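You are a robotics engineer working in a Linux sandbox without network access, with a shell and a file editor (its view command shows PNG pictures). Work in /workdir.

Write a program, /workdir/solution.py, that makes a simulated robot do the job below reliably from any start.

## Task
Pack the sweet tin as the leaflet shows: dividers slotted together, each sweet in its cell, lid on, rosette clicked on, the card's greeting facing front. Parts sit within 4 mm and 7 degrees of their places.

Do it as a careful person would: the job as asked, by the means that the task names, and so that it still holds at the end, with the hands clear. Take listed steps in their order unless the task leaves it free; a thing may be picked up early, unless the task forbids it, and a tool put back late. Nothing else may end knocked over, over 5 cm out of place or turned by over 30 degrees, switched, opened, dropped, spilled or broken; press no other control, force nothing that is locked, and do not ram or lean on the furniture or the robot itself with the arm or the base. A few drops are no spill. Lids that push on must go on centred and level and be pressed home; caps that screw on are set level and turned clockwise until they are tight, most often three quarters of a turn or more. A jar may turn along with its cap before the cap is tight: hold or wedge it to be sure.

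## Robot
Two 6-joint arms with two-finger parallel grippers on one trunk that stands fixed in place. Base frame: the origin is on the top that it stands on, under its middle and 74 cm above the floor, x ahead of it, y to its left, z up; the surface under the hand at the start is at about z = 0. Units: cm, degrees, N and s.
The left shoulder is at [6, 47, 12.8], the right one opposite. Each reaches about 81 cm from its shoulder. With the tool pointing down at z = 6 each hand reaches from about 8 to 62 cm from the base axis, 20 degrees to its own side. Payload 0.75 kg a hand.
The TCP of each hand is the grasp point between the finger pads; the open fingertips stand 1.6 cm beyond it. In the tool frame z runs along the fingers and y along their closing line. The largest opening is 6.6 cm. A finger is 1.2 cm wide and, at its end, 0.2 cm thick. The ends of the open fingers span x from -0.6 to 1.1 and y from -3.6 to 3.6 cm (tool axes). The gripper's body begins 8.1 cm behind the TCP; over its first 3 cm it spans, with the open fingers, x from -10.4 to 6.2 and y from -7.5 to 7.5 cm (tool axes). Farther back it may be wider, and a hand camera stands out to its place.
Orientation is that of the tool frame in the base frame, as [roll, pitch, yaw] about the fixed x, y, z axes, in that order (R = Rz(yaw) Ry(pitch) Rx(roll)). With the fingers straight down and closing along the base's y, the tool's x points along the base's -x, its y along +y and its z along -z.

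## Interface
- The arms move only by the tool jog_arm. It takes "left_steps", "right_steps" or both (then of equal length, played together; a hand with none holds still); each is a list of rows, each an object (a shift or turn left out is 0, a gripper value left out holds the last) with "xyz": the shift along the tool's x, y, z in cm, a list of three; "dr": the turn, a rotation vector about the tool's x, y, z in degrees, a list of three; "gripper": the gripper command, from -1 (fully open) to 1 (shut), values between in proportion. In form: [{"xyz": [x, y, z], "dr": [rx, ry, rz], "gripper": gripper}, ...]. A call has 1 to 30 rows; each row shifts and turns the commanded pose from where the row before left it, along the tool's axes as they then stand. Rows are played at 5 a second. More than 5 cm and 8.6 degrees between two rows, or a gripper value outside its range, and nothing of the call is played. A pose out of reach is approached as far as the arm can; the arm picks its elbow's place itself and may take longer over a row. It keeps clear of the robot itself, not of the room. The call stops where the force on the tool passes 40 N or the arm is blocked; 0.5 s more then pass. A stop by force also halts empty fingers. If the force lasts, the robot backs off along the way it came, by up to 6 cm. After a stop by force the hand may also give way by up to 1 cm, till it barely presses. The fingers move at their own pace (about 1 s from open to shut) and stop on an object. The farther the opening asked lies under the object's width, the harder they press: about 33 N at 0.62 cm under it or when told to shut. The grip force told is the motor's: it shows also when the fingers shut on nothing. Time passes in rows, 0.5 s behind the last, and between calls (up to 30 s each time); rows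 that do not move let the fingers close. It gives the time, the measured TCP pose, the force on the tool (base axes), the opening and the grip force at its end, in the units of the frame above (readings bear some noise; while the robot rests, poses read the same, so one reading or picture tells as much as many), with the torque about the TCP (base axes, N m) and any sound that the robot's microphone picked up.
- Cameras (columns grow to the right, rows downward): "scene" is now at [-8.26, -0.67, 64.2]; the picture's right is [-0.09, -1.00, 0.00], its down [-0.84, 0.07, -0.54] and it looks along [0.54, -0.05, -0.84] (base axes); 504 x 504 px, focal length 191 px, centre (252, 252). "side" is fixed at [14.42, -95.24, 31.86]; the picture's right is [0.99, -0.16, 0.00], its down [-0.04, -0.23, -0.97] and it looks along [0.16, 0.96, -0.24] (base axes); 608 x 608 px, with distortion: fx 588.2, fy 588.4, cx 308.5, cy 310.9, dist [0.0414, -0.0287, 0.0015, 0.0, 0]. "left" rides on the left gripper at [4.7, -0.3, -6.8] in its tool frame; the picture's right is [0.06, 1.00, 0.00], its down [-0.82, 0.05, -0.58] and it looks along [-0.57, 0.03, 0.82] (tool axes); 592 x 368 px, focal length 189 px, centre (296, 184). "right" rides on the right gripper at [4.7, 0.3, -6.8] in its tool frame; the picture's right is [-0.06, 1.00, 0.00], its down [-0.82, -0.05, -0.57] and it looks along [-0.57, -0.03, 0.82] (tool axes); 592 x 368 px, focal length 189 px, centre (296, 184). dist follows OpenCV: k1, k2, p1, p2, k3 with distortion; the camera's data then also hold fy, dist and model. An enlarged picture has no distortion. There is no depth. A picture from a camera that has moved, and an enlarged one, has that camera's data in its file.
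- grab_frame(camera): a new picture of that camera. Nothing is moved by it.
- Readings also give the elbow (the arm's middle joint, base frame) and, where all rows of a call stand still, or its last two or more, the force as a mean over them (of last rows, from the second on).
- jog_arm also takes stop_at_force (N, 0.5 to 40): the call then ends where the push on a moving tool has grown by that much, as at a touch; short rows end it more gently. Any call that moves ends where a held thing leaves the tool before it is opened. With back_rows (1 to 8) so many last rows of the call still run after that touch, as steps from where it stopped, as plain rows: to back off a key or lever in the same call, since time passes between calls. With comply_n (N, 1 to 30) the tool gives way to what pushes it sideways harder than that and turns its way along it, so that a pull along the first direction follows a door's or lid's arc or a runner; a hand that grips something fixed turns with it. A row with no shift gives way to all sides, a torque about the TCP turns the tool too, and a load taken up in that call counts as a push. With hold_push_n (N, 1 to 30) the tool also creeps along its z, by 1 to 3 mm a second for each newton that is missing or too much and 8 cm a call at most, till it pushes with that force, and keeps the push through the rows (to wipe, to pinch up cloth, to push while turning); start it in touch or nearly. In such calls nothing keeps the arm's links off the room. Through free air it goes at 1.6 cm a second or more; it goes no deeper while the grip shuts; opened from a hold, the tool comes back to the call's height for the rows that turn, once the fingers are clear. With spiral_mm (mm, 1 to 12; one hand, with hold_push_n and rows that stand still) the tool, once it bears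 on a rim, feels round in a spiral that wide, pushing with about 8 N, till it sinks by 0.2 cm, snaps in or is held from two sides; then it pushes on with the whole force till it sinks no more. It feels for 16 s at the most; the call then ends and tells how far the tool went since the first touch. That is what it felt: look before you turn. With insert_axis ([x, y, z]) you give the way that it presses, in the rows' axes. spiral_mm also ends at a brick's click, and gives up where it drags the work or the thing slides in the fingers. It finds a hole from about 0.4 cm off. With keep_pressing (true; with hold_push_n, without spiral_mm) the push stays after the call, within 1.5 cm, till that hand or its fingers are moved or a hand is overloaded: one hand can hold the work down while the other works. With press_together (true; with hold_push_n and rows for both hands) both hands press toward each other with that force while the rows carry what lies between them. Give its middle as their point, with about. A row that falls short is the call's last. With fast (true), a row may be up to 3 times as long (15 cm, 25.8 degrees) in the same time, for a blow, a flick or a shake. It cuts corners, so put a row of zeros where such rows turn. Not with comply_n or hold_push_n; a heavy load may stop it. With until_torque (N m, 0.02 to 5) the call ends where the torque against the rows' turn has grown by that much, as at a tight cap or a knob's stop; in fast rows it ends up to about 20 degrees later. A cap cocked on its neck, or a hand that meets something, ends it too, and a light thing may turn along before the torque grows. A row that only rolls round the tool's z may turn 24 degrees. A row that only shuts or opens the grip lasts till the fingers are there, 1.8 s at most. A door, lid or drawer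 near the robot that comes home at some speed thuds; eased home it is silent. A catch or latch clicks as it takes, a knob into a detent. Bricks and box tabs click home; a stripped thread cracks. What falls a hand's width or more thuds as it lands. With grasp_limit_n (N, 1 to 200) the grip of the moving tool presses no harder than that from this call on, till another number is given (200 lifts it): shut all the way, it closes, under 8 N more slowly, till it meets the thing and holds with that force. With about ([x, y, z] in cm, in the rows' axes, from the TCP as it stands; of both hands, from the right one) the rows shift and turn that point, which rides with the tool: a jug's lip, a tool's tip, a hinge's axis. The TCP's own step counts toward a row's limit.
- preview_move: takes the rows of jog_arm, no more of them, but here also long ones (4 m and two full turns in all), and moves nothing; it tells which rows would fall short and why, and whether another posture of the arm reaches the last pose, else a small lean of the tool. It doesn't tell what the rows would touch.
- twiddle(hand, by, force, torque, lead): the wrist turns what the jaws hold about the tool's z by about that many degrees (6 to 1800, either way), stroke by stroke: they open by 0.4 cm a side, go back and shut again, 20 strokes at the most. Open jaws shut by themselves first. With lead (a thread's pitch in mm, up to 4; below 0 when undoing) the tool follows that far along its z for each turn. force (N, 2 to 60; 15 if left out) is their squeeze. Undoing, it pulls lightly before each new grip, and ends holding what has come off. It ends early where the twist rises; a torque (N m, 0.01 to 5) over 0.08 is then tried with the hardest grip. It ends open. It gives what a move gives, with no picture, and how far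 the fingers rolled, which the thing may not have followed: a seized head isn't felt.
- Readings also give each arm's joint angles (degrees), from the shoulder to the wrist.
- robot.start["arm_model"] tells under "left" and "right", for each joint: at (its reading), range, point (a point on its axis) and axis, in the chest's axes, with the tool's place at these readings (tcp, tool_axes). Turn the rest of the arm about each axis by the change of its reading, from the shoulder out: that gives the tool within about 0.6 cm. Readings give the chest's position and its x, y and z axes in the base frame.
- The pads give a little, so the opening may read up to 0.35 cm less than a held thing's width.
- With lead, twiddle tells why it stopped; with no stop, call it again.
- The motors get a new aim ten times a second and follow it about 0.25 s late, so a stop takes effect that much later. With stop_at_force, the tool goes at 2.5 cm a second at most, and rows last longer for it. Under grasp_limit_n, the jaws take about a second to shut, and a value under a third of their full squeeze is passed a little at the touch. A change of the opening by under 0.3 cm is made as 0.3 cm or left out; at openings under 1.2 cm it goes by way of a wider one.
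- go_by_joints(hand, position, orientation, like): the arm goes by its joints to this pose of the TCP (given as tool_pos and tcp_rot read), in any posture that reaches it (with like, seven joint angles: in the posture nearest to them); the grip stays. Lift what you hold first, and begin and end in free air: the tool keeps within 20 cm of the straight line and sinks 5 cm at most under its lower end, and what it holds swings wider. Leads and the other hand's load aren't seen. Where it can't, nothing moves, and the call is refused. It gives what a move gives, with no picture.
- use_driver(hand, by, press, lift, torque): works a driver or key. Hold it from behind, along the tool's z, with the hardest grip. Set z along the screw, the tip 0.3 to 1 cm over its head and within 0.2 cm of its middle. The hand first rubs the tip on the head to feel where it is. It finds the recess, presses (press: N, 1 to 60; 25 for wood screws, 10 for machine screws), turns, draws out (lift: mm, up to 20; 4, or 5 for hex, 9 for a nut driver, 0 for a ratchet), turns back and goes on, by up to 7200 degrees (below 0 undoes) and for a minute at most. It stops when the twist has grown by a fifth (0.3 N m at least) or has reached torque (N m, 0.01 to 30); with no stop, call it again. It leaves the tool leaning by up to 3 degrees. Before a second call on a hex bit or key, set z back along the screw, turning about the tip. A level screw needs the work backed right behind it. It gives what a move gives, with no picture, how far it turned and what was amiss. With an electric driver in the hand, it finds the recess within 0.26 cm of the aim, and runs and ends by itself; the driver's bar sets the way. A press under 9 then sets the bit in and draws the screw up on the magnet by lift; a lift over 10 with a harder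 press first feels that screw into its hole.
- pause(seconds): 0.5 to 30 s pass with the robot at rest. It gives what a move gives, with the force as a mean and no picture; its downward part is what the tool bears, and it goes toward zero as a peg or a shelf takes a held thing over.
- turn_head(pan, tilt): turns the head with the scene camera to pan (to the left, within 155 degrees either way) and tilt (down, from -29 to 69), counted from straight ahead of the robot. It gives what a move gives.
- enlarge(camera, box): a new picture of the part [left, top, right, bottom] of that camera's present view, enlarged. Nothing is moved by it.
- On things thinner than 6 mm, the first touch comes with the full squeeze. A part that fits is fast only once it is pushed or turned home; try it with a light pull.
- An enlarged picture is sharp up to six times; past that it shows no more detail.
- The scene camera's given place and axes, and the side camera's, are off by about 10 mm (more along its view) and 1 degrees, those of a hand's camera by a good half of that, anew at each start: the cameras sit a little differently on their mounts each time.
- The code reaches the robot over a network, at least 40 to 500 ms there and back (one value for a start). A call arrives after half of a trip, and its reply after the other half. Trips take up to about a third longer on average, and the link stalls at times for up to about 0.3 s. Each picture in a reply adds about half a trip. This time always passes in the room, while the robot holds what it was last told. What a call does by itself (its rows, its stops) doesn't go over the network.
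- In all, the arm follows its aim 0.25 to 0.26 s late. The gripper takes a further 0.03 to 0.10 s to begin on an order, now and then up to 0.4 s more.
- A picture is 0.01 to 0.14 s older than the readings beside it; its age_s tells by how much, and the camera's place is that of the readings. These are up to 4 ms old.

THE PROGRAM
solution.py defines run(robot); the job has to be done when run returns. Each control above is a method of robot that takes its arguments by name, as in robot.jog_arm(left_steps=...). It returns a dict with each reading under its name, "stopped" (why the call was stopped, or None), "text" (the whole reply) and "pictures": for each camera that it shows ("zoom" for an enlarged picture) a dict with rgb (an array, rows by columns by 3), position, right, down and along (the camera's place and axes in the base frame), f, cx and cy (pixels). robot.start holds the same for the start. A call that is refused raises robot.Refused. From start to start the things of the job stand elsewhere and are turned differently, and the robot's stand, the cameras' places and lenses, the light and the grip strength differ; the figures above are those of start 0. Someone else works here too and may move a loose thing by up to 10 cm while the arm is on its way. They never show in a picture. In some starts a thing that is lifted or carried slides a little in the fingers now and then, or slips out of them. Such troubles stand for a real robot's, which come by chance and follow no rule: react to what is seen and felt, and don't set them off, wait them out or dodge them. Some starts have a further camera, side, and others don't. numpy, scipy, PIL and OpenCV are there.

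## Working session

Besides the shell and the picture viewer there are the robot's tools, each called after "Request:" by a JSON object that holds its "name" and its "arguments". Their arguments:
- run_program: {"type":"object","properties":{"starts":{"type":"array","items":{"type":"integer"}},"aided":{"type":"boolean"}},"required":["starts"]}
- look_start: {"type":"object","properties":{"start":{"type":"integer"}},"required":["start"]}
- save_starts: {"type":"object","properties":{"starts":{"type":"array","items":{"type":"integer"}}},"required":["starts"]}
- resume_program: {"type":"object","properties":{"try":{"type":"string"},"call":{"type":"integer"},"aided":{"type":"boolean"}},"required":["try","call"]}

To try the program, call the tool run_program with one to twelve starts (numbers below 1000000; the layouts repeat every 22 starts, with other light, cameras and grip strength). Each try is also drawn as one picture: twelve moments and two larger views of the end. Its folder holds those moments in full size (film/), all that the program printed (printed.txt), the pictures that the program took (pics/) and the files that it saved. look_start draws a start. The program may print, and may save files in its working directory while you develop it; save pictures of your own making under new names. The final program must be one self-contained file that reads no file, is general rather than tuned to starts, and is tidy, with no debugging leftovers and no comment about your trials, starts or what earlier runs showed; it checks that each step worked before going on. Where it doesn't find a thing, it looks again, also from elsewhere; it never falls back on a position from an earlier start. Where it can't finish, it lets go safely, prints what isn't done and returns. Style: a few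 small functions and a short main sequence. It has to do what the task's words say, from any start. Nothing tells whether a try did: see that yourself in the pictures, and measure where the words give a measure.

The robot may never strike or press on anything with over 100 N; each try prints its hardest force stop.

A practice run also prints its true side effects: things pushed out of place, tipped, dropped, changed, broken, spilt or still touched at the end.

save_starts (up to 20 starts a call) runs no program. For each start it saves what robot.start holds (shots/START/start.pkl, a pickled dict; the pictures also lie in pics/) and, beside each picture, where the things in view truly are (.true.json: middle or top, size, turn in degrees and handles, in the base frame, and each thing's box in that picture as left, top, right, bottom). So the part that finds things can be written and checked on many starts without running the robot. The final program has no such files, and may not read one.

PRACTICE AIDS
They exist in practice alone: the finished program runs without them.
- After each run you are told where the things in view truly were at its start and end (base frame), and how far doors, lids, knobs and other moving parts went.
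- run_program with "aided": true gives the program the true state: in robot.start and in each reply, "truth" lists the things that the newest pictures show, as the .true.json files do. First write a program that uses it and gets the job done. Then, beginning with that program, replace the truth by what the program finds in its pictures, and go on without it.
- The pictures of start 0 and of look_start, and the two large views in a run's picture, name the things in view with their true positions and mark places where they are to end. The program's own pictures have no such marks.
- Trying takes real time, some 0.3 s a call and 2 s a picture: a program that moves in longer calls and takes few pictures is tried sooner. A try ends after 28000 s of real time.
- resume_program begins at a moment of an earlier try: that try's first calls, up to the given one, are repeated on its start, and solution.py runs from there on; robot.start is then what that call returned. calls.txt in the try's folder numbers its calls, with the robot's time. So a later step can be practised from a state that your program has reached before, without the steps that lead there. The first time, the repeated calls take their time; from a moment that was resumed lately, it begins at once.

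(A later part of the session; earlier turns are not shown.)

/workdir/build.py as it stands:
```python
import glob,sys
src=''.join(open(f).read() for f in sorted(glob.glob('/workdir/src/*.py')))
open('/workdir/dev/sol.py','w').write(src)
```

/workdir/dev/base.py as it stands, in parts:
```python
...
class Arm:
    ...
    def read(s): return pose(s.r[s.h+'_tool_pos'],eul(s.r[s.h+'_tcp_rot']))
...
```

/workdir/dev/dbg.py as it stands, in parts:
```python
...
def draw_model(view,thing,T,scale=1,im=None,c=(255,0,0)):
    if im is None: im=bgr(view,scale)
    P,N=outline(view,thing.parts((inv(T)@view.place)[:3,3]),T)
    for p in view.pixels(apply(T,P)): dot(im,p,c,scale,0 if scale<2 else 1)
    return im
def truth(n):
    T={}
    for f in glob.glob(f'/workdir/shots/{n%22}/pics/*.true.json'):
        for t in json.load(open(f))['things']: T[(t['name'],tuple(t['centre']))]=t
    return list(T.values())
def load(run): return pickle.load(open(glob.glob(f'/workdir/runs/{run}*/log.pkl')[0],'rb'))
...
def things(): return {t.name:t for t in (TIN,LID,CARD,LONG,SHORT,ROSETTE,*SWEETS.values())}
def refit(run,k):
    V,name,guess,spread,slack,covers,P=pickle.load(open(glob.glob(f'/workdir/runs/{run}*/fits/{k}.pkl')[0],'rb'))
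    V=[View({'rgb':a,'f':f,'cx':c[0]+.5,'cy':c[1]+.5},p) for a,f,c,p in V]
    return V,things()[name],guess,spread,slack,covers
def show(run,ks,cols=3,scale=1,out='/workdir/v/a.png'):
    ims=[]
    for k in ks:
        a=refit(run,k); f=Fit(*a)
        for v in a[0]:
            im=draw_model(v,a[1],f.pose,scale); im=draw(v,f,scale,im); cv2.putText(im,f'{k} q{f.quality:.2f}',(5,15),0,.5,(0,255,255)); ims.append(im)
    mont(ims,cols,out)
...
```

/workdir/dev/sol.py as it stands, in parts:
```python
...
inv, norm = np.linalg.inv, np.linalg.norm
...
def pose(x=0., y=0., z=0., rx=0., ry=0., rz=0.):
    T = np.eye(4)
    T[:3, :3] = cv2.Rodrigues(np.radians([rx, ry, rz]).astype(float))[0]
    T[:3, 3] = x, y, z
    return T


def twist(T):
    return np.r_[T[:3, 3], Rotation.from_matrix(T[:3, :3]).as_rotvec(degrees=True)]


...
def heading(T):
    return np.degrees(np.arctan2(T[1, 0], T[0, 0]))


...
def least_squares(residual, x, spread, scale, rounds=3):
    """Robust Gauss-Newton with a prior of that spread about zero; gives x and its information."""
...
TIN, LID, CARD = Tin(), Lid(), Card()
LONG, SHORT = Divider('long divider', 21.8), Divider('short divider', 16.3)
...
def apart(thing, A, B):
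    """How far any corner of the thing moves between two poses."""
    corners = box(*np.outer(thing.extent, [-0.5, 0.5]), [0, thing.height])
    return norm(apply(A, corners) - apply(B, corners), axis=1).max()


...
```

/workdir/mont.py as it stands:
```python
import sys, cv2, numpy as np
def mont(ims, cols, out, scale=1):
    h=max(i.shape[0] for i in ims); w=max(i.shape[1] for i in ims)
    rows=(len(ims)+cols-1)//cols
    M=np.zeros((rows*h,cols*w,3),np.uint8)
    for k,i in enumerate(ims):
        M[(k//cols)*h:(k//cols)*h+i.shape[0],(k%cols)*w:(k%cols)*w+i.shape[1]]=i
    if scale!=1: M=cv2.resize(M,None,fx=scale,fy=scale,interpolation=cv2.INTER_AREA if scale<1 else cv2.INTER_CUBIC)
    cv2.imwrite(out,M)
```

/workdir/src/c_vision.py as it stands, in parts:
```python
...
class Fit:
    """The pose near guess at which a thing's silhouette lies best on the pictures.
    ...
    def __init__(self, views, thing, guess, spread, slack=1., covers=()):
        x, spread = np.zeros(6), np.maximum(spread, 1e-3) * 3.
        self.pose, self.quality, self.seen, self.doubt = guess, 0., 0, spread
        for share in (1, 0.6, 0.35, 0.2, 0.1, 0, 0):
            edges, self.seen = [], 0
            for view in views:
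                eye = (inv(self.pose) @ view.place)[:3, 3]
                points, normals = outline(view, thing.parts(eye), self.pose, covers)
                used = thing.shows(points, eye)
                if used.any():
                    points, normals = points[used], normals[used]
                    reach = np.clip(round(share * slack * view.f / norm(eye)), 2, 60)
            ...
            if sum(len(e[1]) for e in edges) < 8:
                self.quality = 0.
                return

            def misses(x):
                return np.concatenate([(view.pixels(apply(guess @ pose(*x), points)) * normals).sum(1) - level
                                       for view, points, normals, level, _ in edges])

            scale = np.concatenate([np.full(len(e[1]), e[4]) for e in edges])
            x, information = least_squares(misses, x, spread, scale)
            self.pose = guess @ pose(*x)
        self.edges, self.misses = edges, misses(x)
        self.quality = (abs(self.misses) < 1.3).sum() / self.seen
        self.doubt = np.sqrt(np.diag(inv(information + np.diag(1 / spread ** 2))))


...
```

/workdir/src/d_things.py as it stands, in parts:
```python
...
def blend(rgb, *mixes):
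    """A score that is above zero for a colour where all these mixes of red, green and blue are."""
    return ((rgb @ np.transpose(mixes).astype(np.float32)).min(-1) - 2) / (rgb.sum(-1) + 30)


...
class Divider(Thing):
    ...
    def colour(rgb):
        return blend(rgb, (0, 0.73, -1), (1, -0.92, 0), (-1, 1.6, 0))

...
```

View /workdir/v/a.png

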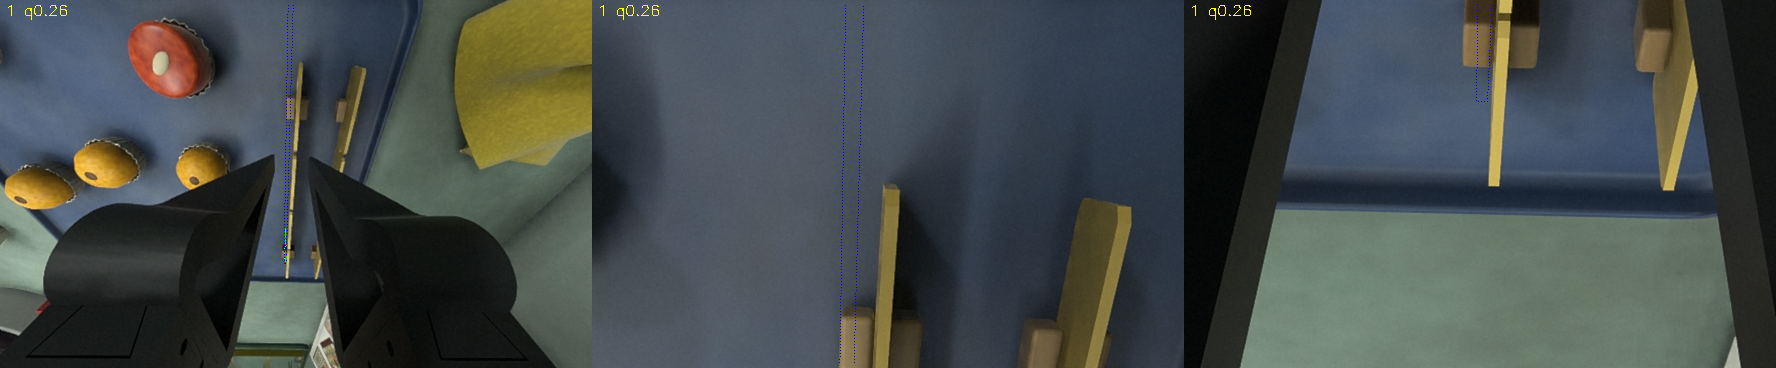

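```bash
cd /workdir && python - <<'E'
p='/workdir/src/d_things.py'; s=open(p).read()
s=s.replace("blend(rgb, (0, 0.73, -1), (1, -0.92, 0), (-1, 1.6, 0))","blend(rgb, (0, 0.76, -1), (1, -0.92, 0), (-1, 1.85, -1))")
open(p,'w').write(s)
p='/workdir/src/c_vision.py'; s=open(p).read()
s=s.replace("for share in (1, 0.6, 0.35, 0.2, 0.1, 0, 0):","for share in (1, 1, 0.7, 0.4, 0.2, 0.1, 0, 0):")
s=s.replace("""            scale = np.concatenate([np.full(len(e[1]), e[4]) for e in edges])
            x, information = least_squares(misses, x, spread, scale)
""","""            scale = np.concatenate([np.full(len(e[1]), e[4]) for e in edges])
            x, information = least_squares(lambda x: misses(x) / scale, x, spread, 1.)
""")
open(p,'w').write(s)
E
cat >> dev/dbg.py <<'E'
def basin(run,k,amp,n=10,spread=None,slack=None):
    V,th,g,sp,sl,cv=refit(run,k); rng=np.random.default_rng(0)
    sp=sp if spread is None else spread; sl=slack or sl
    f0=Fit(V,th,g,sp,sl,cv); print(k,th.name,'q%.2f'%f0.quality,f0.seen,twist(inv(g)@f0.pose),f0.doubt)
    F=[Fit(V,th,f0.pose@pose(*rng.uniform(-1,1,6)*amp),sp,sl,cv) for _ in range(n)]
    print('   ',' '.join(f'{f.quality*100:.0f}:{apart(th,f.pose,f0.pose):.2f}' for f in F))
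E
python build.py; python - <<'E'
import sys,time; sys.path.insert(0,'/workdir/dev')
from dbg import *
basin('017',1,[1,1,.3,.3,.3,2],16)
basin('016',2,[1,1,.3,.3,.3,2],16)
for k in (2,5,9,13,15): basin('015_start3',k,[1.5,1.5,1,3,3,3] if k!=5 else [1,1,.3,.3,.3,2])
show('017',[1],3,1)
E
```

```text
1 long divider q0.94 279 [-0.1   0.18 -0.31 -0.44  0.5   0.03] [0.01 0.   0.12 0.1  0.69 0.02]
    93:0.14 94:0.16 92:0.17 93:0.11 92:0.17 93:0.11 91:0.16 94:0.08 92:0.19 92:0.14 93:0.07 91:0.18 93:0.12 93:0.11 94:0.08 94:0.16
2 long divider q0.86 106 [-0.06 -0.02  0.71 -0.03 -0.    0.01] [0.05 0.04 0.64 0.87 0.89 0.08]
    87:0.09 85:0.37 83:0.30 86:0.07 84:0.52 84:0.25 82:0.42 85:0.38 75:0.87 84:0.49 83:0.25 86:0.09 84:0.47 81:0.45 85:0.57 84:0.24
2 tin q0.89 123 [-0.09 -0.53  0.68  1.   -3.58 -3.7 ] [0.07 0.08 0.12 0.51 0.25 0.22]
    89:0.01 89:0.00 89:0.00 89:0.00 89:0.00 89:0.00 89:0.01 89:0.00 89:0.01 89:0.00
5 tin q0.70 199 [ 0.13 -0.07  0.06  0.28 -0.2   0.04] [0.03 0.06 0.06 0.22 0.22 0.14]
    69:0.03 69:0.03 69:0.03 70:0.00 69:0.04 70:0.02 70:0.02 69:0.05 70:0.01 69:0.04
9 tin q0.94 251 [-0.01 -0.25 -0.    0.31 -0.11 -0.  ] [0.04 0.01 0.01 0.11 0.43 0.12]
    93:0.00 92:0.02 92:0.02 93:0.01 93:0.00 93:0.00 92:0.02 92:0.02 93:0.01 93:0.01
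13 tin q0.97 205 [-0.   -0.04  0.07 -0.11  0.35 -0.14] [0.01 0.02 0.03 0.3  0.15 0.09]
    97:0.00 96:0.01 97:0.01 97:0.00 97:0.00 97:0.00 97:0.00 97:0.00 97:0.00 96:0.00
15 tin q0.95 272 [-0.05 -0.88 -0.19 -1.7  -3.57  3.12] [0.02 0.01 0.01 0.09 0.25 0.09]
    95:0.01 95:0.01 95:0.01 95:0.01 95:0.00 95:0.01 96:0.01 95:0.00 95:0.01 95:0.01
```

Request:
{"name": "resume_program", "arguments": {"try": "015_start1", "call": 96}}

```text
start 1: the program crashed; ended at 347 s after 143 calls; force stops 0; side effects: none; picture: runs/018_start1/film.png
truly, at the start (base frame, cm): sweet tin middle [36.3, -5.4, 2.3], turned -90.0 degrees; long divider middle [42.8, 25.5, 1.6], turned -90.0 degrees; long divider middle [46.3, 25.5, 1.6], turned -90.0 degrees; short divider middle [20.3, -28.0, 1.6], turned -90.0 degrees; short divider middle [23.7, -28.0, 1.6], turned -90.0 degrees; short divider middle [27.1, -28.0, 1.6], turned -90.0 degrees; carrot barfi middle [14.6, 28.6, 1.7], turned 41.0 degrees; pista peda middle [9.3, 18.5, 1.7], turned 176.0 degrees; coconut laddoo middle [21.8, 15.0, 2.1], turned 98.0 degrees; carrot barfi middle [22.9, 36.4, 2.1], turned -42.0 degrees; besan laddoo middle [22.4, 26.5, 2.1], turned 116.0 degrees; carrot barfi middle [35.8, 36.0, 2.1], turned 51.0 degrees; besan laddoo middle [28.8, 29.0, 2.1], turned 145.0 degrees; pista peda middle [6.3, 32.1, 1.7], turned -78.0 degrees; coconut laddoo middle [28.8, 15.0, 2.1], turned 4.0 degrees; besan laddoo middle [35.8, 29.0, 2.1], turned 98.0 degrees
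truly, at the end (base frame, cm): sweet tin middle [20.4, -2.6, 2.3], turned -91.0 degrees; long divider middle [17.7, -2.5, 1.8], turned -91.0 degrees; long divider middle [23.2, -2.6, 1.8], turned -91.0 degrees; short divider middle [20.3, -28.0, 1.6], turned -90.0 degrees; short divider middle [23.7, -28.0, 1.6], turned -90.0 degrees; short divider middle [27.1, -28.0, 1.6], turned -90.0 degrees; carrot barfi middle [14.6, 28.6, 1.7], turned 41.0 degrees; pista peda middle [9.3, 18.5, 1.7], turned 176.0 degrees; coconut laddoo middle [21.8, 15.0, 2.1], turned 98.0 degrees; carrot barfi middle [22.9, 36.4, 2.1], turned -42.0 degrees; besan laddoo middle [22.4, 26.5, 2.1], turned 116.0 degrees; carrot barfi middle [35.8, 36.0, 2.1], turned 51.0 degrees; besan laddoo middle [28.8, 29.0, 2.1], turned 145.0 degrees; pista peda middle [6.3, 32.1, 1.7], turned -78.0 degrees; coconut laddoo middle [28.8, 15.0, 2.1], turned 4.0 degrees; besan laddoo middle [35.8, 29.0, 2.1], turned 98.0 degrees
 ] held [ 6.28  0.02 -3.35 -0.21 -2.74 -0.01] [-1.7, 3.7, -2.1]
  #23 tin q0.86 n387 d [-0.04  0.02  0.02 -0.08 -0.24 -0.12] +- [0.01 0.02 0.01 0.31 0.1  0.05]
  #24 long divider q0.92 n418 d [-0.   -0.    0.05 -0.    0.27  0.01] +- [0.01 0.   0.1  0.09 0.55 0.02]
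h 4.4 miss [-0.03 -0.02  0.04  0.19  0.22 -0.09] held [ 6.28  0.02 -3.3  -0.21 -2.47 -0.01] [0.1, 0.9, -0.4]
  #25 tin q0.86 n374 d [-0.    0.    0.03 -0.34 -0.28  0.01] +- [0.01 0.02 0.01 0.32 0.1  0.05]
  #26 long divider q0.94 n422 d [-0.01 -0.01  0.01 -0.05  0.03  0.04] +- [0.01 0.   0.09 0.09 0.53 0.02]
h 4.4 miss [-0.03  0.02 -0.02 -0.22  0.02  0.14] held [ 6.26  0.01 -3.29 -0.26 -2.44  0.03] [-0.4, -0.7, -0.3]
  #27 tin q0.87 n374 d [ 0.    0.01  0.02 -0.21 -0.3  -0.06] +- [0.01 0.02 0.01 0.3  0.09 0.04]
  #28 long divider q0.92 n415 d [ 0.11  0.01 -0.12 -0.05 -0.44 -0.05] +- [0.01 0.   0.1  0.09 0.56 0.02]
h 3.0 miss [ 0.11 -0.02 -0.14  0.02 -0.46 -0.  ] held [ 6.38  0.02 -3.41 -0.31 -2.87 -0.03] [1.4, -0.8, -0.9]
  #29 tin q0.84 n465 d [ 0.03  0.02  0.06 -0.2  -0.27  0.03] +- [0.01 0.02 0.01 0.33 0.09 0.04]
  #30 long divider q0.76 n415 d [-0.01  0.   -0.13 -0.17 -0.81  0.01] +- [0.03 0.   0.12 0.14 0.65 0.02]
h 1.5 miss [ 0.02 -0.01 -0.11 -0.18 -0.85 -0.06] held [ 6.38  0.02 -3.54 -0.48 -3.68 -0.02] [-1.1, 2.5, -0.8]
  #31 tin q0.93 n357 d [ 0.01  0.02  0.05 -0.17 -0.34  0.03] +- [0.01 0.03 0.01 0.35 0.1  0.04]
  #32 long divider q0.64 n414 d [-0.   -0.    0.33  0.46  1.94 -0.  ] +- [0.01 0.   0.14 0.14 0.79 0.02]
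h 0 miss [-0.05  0.03  0.38  0.5   1.99  0.03] held [ 6.36  0.02 -3.21 -0.02 -1.73 -0.01] [1.5, -1.6, 0.0]
left [ 41.43  23.35   0.98  -0.     0.   -89.54] [  5.5   0.    0.2  -0.   -0.  -90. ]
  #33 short divider q0.00 n379 d [ 0.  0.  0. -0. -0. -0.] +- [ 3.   3.   0.9  0.9  0.9 12. ]
Traceback (most recent call last):
  File "solution.py", line 6, in run
    try: exp.main(robot)
         ~~~~~~~~^^^^^^^
  File "/workdir/dev/exp.py", line 10, in main
    held=take(b,arm,th,T,g)
  File "/workdir/dev/sol.py", line 809, in take
    before, T = T, sight(arm, thing, T)
                   ~~~~~^^^^^^^^^^^^^^^
  File "/workdir/dev/sol.py", line 798, in sight
    raise Trouble('the %s is not where it was' % thing.name)
sol.Trouble: the short divider is not where it was
```

```bash
cd /workdir; cat runs/018*/printed.txt | cut -c1-170 | head -42
```

```text
left [ 41.96  26.26   0.3   -0.     0.   -89.6 ] [  0.     2.75   0.2    0.     0.   180.  ]
  #1 long divider q0.94 n281 d [-0.09  0.17 -0.3  -0.43  0.6   0.  ] +- [0.02 0.   0.12 0.1  0.68 0.02]
  #2 long divider q0.86 n307 d [-0.02 -0.03  0.31 -0.19  1.62  0.01] +- [0.02 0.01 0.12 0.33 0.63 0.01]
  #3 long divider q0.84 n314 d [-0.07  0.01  0.2  -0.01  0.98  0.01] +- [0.02 0.02 0.12 0.41 0.67 0.01]
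  #4 long divider q0.85 n327 d [ 0.02 -0.02 -0.1  -0.34 -0.54 -0.04] +- [0.02 0.   0.12 0.09 0.69 0.01]
took long divider 0.07 [ 0.03 -0.02 -0.05 -0.19  0.82  0.12]
  #5 tin q0.82 n257 d [-0.    0.04  0.03 -0.63 -0.21 -0.01] +- [0.01 0.02 0.02 0.33 0.12 0.09]
  #6 long divider q0.96 n418 d [ 0.   -0.   -0.46  0.17 -2.24 -0.13] +- [0.02 0.   0.09 0.08 0.51 0.01]
h 5.4 miss [-0.   -0.05 -0.48 -0.68 -2.56 -0.29] held [ 6.38  0.02 -3.41 -0.01 -3.06 -0.  ] [1.4, -5.6, 1.6]
  #7 tin q0.94 n263 d [-0.02  0.01  0.04 -0.86 -0.13 -0.14] +- [0.01 0.02 0.02 0.33 0.11 0.06]
  #8 long divider q0.96 n410 d [-0.   -0.01 -0.13 -0.22 -0.75  0.02] +- [0.02 0.   0.11 0.09 0.58 0.02]
h 4.4 miss [ 0.01  0.03 -0.11 -0.42 -0.79  0.09] held [ 6.38  0.01 -3.54 -0.23 -3.81  0.01] [0.5, 1.9, -2.0]
  #9 tin q0.93 n267 d [ 0.    0.01 -0.   -0.84 -0.17 -0.  ] +- [0.01 0.02 0.02 0.33 0.11 0.06]
  #10 long divider q0.96 n406 d [-0.   -0.    0.03  0.02  0.19  0.01] +- [0.02 0.   0.11 0.09 0.61 0.02]
h 4.4 miss [ 0.07 -0.05  0.09 -0.12 -0.04 -0.04] held [ 6.38  0.01 -3.51 -0.21 -3.62  0.01] [0.0, 1.6, -1.4]
  #11 tin q0.90 n314 d [-0.    0.03  0.01 -0.8  -0.12 -0.01] +- [0.01 0.02 0.01 0.31 0.1  0.05]
  #12 long divider q0.91 n413 d [ 0.02  0.   -0.05 -0.04 -0.21 -0.01] +- [0.02 0.   0.12 0.1  0.64 0.02]
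h 3.0 miss [ 0.03 -0.03 -0.09 -0.01 -0.25 -0.04] held [ 6.4   0.01 -3.56 -0.25 -3.83 -0.  ] [0.6, -3.6, -0.1]
  #13 tin q0.92 n338 d [ 0.01 -0.    0.03 -0.72 -0.08  0.01] +- [0.01 0.02 0.01 0.31 0.1  0.04]
  #14 long divider q0.70 n409 d [ 0.08  0.   -0.4  -0.25 -2.24  0.03] +- [0.03 0.   0.19 0.19 1.1  0.04]
h 1.5 miss [ 0.07  0.02 -0.4  -0.28 -2.26 -0.03] held [ 6.51  0.01 -3.95 -0.5  -6.06  0.03] [-1.4, 4.3, -1.0]
  #15 tin q0.91 n382 d [-0.01  0.01  0.05 -0.19 -0.16  0.  ] +- [0.01 0.02 0.01 0.29 0.09 0.04]
  #16 long divider q0.63 n401 d [-0.06  0.01  0.52  0.51  2.92  0.06] +- [0.01 0.   0.15 0.14 0.85 0.02]
h 0 miss [-0.04  0.04  0.53  1.13  2.7   0.09] held [ 6.4   0.03 -3.44  0.   -3.15  0.1 ] [0.5, 0.6, -0.4]
left [ 45.47  26.3    0.26  -0.     0.   -89.56] [  0.    -2.75   0.2    0.     0.   180.  ]
  #17 long divider q0.91 n285 d [-0.1   0.16 -0.27 -0.46  0.5   0.  ] +- [0.01 0.   0.13 0.1  0.72 0.02]
  #18 long divider q0.92 n303 d [-0.   -0.04  0.31 -0.31  1.79 -0.  ] +- [0.02 0.01 0.09 0.3  0.51 0.01]
  #19 long divider q0.89 n310 d [-0.01  0.   -0.14 -0.05 -0.89 -0.03] +- [0.02 0.   0.12 0.09 0.66 0.01]
  #20 long divider q0.92 n318 d [ 0.03  0.01 -0.11  0.22 -0.39  0.03] +- [0.02 0.   0.1  0.09 0.57 0.02]
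took long divider 0.07 [ 0.03 -0.01 -0.1   0.2   0.67 -0.12]
  #21 tin q0.84 n263 d [ 0.06 -0.07  0.02 -0.18 -0.23  0.17] +- [0.01 0.02 0.02 0.33 0.11 0.09]
  #22 long divider q0.93 n434 d [-0.08  0.01 -0.32 -0.4  -2.07  0.11] +- [0.01 0.   0.1  0.09 0.58 0.02]
h 5.4 miss [-0.06 -0.15 -0.37 -0.84 -2.29  0.1 ] held [ 6.28  0.02 -3.35 -0.21 -2.74 -0.01] [-1.7, 3.7, -2.1]
  #23 tin q0.86 n387 d [-0.04  0.02  0.02 -0.08 -0.24 -0.12] +- [0.01 0.02 0.01 0.31 0.1  0.05]
  #24 long divider q0.92 n418 d [-0.   -0.    0.05 -0.    0.27  0.01] +- [0.01 0.   0.1  0.09 0.55 0.02]
h 4.4 miss [-0.03 -0.02  0.04  0.19  0.22 -0.09] held [ 6.28  0.02 -3.3  -0.21 -2.47 -0.01] [0.1, 0.9, -0.4]
  #25 tin q0.86 n374 d [-0.    0.    0.03 -0.34 -0.28  0.01] +- [0.01 0.02 0.01 0.32 0.1  0.05]
  #26 long divider q0.94 n422 d [-0.01 -0.01  0.01 -0.05  0.03  0.04] +- [0.01 0.   0.09 0.09 0.53 0.02]
h 4.4 miss [-0.03  0.02 -0.02 -0.22  0.02  0.14] held [ 6.26  0.01 -3.29 -0.26 -2.44  0.03] [-0.4, -0.7, -0.3]
  #27 tin q0.87 n374 d [ 0.    0.01  0.02 -0.21 -0.3  -0.06] +- [0.01 0.02 0.01 0.3  0.09 0.04]
  #28 long divider q0.92 n415 d [ 0.11  0.01 -0.12 -0.05 -0.44 -0.05] +- [0.01 0.   0.1  0.09 0.56 0.02]
h 3.0 miss [ 0.11 -0.02 -0.14  0.02 -0.46 -0.  ] held [ 6.38  0.02 -3.41 -0.31 -2.87 -0.03] [1.4, -0.8, -0.9]
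```

```bash
cd /workdir && python - <<'E'
import sys,time; sys.path.insert(0,'dev')
from dbg import *
show('018',[20,26,30,32],3,1)
E
ls runs/018_start1 runs/018_start1/film
```

```text
runs/018_start1:
calls.txt
film
film.png
fits
log.pkl
pics
printed.txt
solution.py

runs/018_start1/film:
00_160s.png
01_169s.png
02_188s.png
03_199s.png
04_211s.png
05_234s.png
06_247s.png
07_276s.png
08_292s.png
09_310s.png
10_345s.png
11_347s.png
```

View /workdir/v/a.png

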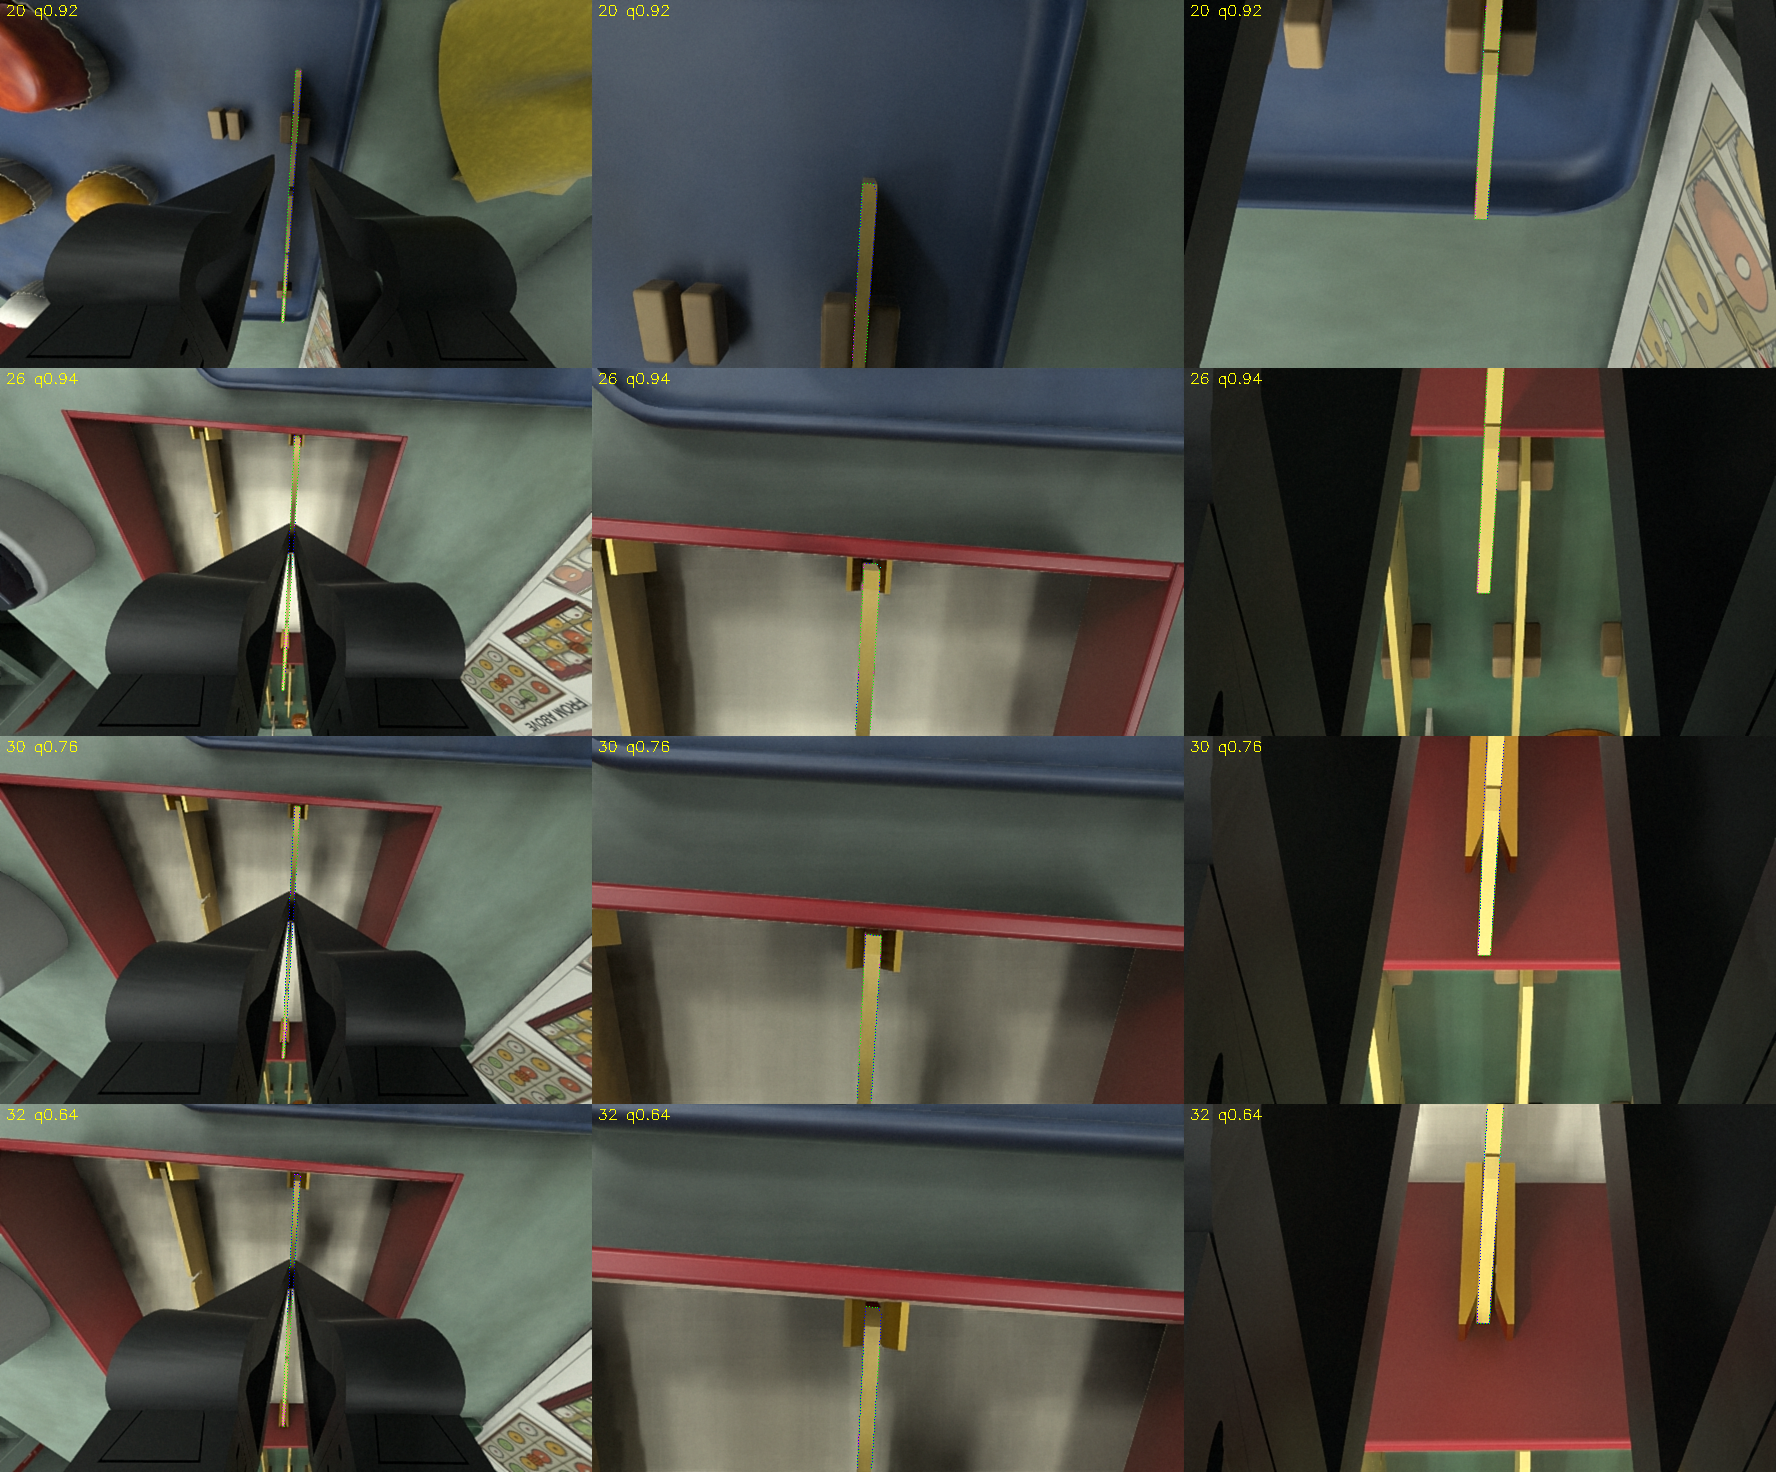

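```bash
cd /workdir && python - <<'E'
import sys,time; sys.path.insert(0,'dev')
from dbg import *
ims=[]
for k in (21,25,27,31):
    V,th,g,sp,sl,cv=refit('018',k); t=Fit(V,th,g,sp,sl,cv).pose
    f=Fit(V,LONG,t@pose(0,2.75,.2),(0,0.01,.5,0,2,0),.6)
    print(k,f.quality,twist(inv(t)@f.pose),f.doubt)
    im=draw_model(V[0],LONG,t@pose(0,2.75,.2),4); ims.append(im[80:720,450:1050])
mont(ims,4,'v/a.png',.75)
E
```

```text
21 0.8111111111111111 [ 0.    2.75  0.09 -0.   -0.21  0.  ] [0.   0.03 0.11 0.   0.58 0.  ]
25 0.7157894736842105 [ 0.    2.75  0.04  0.   -0.44  0.  ] [0.   0.03 0.11 0.   0.58 0.  ]
27 0.672566371681416 [ 0.    2.75  0.09 -0.   -0.31  0.  ] [0.   0.03 0.09 0.   0.47 0.  ]
31 0.5045871559633027 [ 0.    2.75  0.08  0.   -0.25  0.  ] [0.   0.03 0.08 0.   0.37 0.  ]
```

View /workdir/v/a.png

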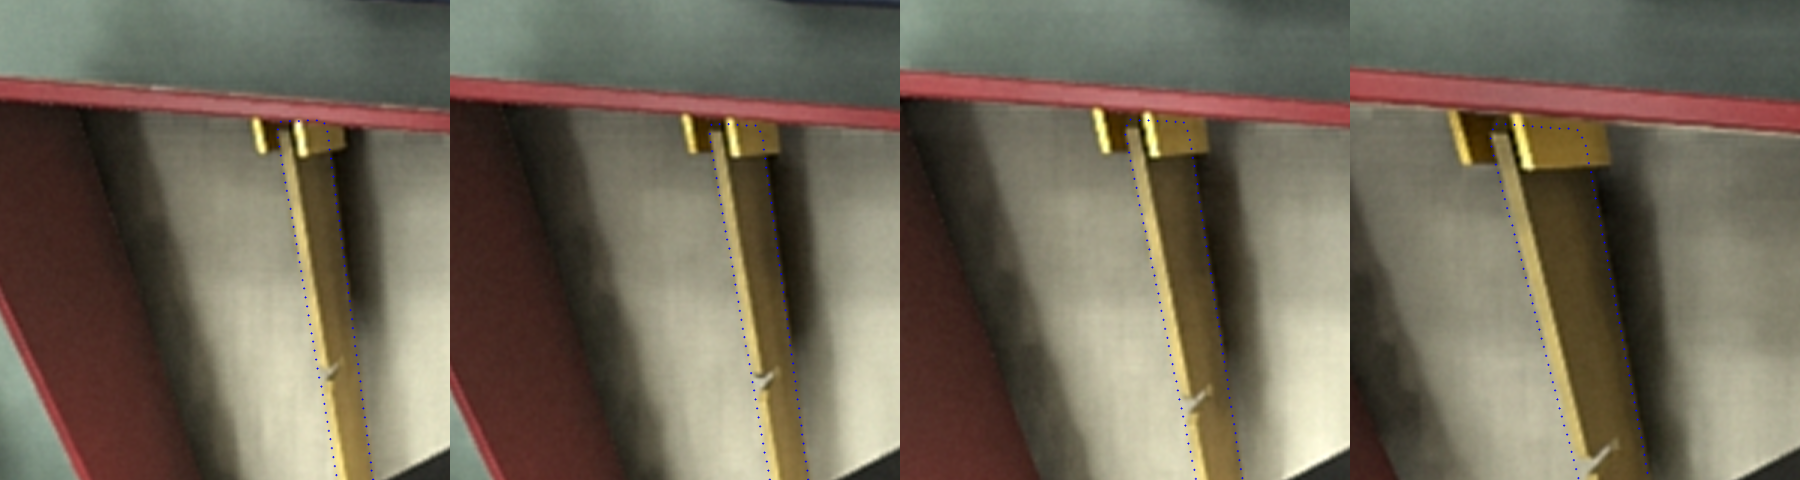

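```bash
cd /workdir && python - <<'E'
import sys,time; sys.path.insert(0,'dev')
from dbg import *
def flat(x):
    if isinstance(x,View): yield x
    elif isinstance(x,(list,tuple)):
        for y in x: yield from flat(y)
T=truth(7)
for s in ('left','right'):
    S=pickle.load(open(f'runs/011_start7/shots_{s}.pkl','rb')); V=list(flat(S))
    for t in T:
        th=things().get(t['name'])
        if th is None or th is TIN or (t['centre'][1]>0)!=(s=='left'): continue
        g=pose(*t['centre'][:2],0.2,rz=90); sp=(1,1,.5,0,0,3*th.oblong)
        f=Fit(V,th,g,sp,1.2); print(s,th.name,t['centre'],t['size'],f.pose[:3,3],'q%.2f'%f.quality,f.seen)
print([t for t in T if t['name']=='sweet tin'])
E
```

```text
left long divider [42.8, 25.5, 1.6] [21.8, 0.2, 2.4] [44.19 26.6   0.07] q0.46 687
left long divider [46.3, 25.5, 1.6] [21.8, 0.2, 2.4] [47.71 26.6  -0.02] q0.49 366
left carrot barfi [9.9, 30.8, 1.7] [3.8, 3.8, 3.3] [ 9.9 30.8  0.2] q0.00 15
left pista peda [21.8, 22.0, 2.1] [3.8, 3.8, 3.3] [23.12 21.16  0.9 ] q0.52 64
left coconut laddoo [21.8, 15.0, 2.1] [3.8, 3.8, 3.3] [23.4  15.74  0.34] q0.56 105
left carrot barfi [15.4, 23.7, 1.7] [3.8, 3.8, 3.3] [15.17 23.67  0.12] q0.19 32
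left besan laddoo [24.8, 31.0, 2.1] [3.8, 3.8, 3.3] [26.37 31.7   0.39] q0.67 27
left carrot barfi [35.8, 36.0, 2.1] [3.8, 3.8, 3.3] [36.7  35.84 -0.14] q0.25 102
left besan laddoo [26.2, 37.1, 2.1] [3.8, 3.8, 3.3] [27.61 37.19  0.43] q0.96 26
left pista peda [28.8, 22.0, 2.1] [3.8, 3.8, 3.3] [28.83 21.79  0.48] q0.06 94
left coconut laddoo [28.8, 15.0, 2.1] [3.8, 3.8, 3.3] [30.26 15.9   0.05] q0.43 88
left besan laddoo [35.8, 29.0, 2.1] [3.8, 3.8, 3.3] [37.21 30.12  0.27] q0.88 94
right short divider [20.3, -28.0, 1.6] [16.3, 0.2, 2.4] [ 21.77 -27.13   0.46] q0.53 1518
right short divider [23.7, -28.0, 1.6] [16.3, 0.2, 2.4] [ 22.9  -26.9   -0.53] q0.27 1558
right short divider [27.1, -28.0, 1.6] [16.3, 0.2, 2.4] [ 27.61 -28.09  -1.08] q0.13 1185
[{'name': 'sweet tin', 'centre': [37.0, -2.5, 2.3], 'size': [22.6, 17.1, 4.6], 'yaw': -91.0, 'tilt': 0, 'foot_top_z': [0.0, 4.6], 'box': [54, 13, 267, 161]}]
```

```bash
cd /workdir && python - <<'E'
import sys,time; sys.path.insert(0,'dev')
from dbg import *
for k in (1,2,3,4,17,18,19,20):
    V,th,g,sp,sl,cv=refit('018',k); g=pose(*g[:3,3],rz=heading(g))
    f=Fit(V,th,g,(1,1,.5,0,0,3),1); o=f'{k} div z {f.pose[2,3]:.2f} q{f.quality:.2f}'
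    off=f.pose[:2,3]-([42.8,25.5] if k<10 else [46.3,25.5])
    for t in truth(1):
        if t['centre'][0]>28 and t['centre'][1]>28 and t['size'][0]<4:
            s=Fit(V[:1],things()[t['name']],pose(*(t['centre'][:2]+off),.2),(.5,.5,.5,0,0,0),1)
            if s.seen>25: o+=f" | {t['name'][:4]} {s.pose[:3,3]-[*(t['centre'][:2]+off),0]} q{s.quality:.2f}"
    print(o)
E
```

```text
1 div z -0.10 q0.91 | carr [0.05 0.04 0.37] q0.96 | besa [-0.14 -0.07  0.27] q0.97
2 div z -0.09 q0.85 | carr [0.05 0.05 0.31] q0.92 | besa [-0.11 -0.05  0.3 ] q0.97
3 div z -0.05 q0.87 | carr [ 0.04 -0.01  0.31] q0.95 | besa [-0.1 -0.1  0.3] q1.00
4 div z -0.05 q0.85 | carr [ 0.02 -0.04  0.27] q0.92 | besa [ 0.09 -0.04  0.38] q1.00
17 div z -0.09 q0.90 | carr [ 0.04 -0.02  0.32] q0.95 | besa [-0.11 -0.12  0.31] q1.00 | besa [-0.06 -0.05  0.29] q0.97
18 div z -0.12 q0.92 | carr [-0.05  0.01  0.19] q0.82
19 div z -0.08 q0.90 | carr [ 0.03 -0.05  0.26] q0.90
20 div z -0.13 q0.89
```

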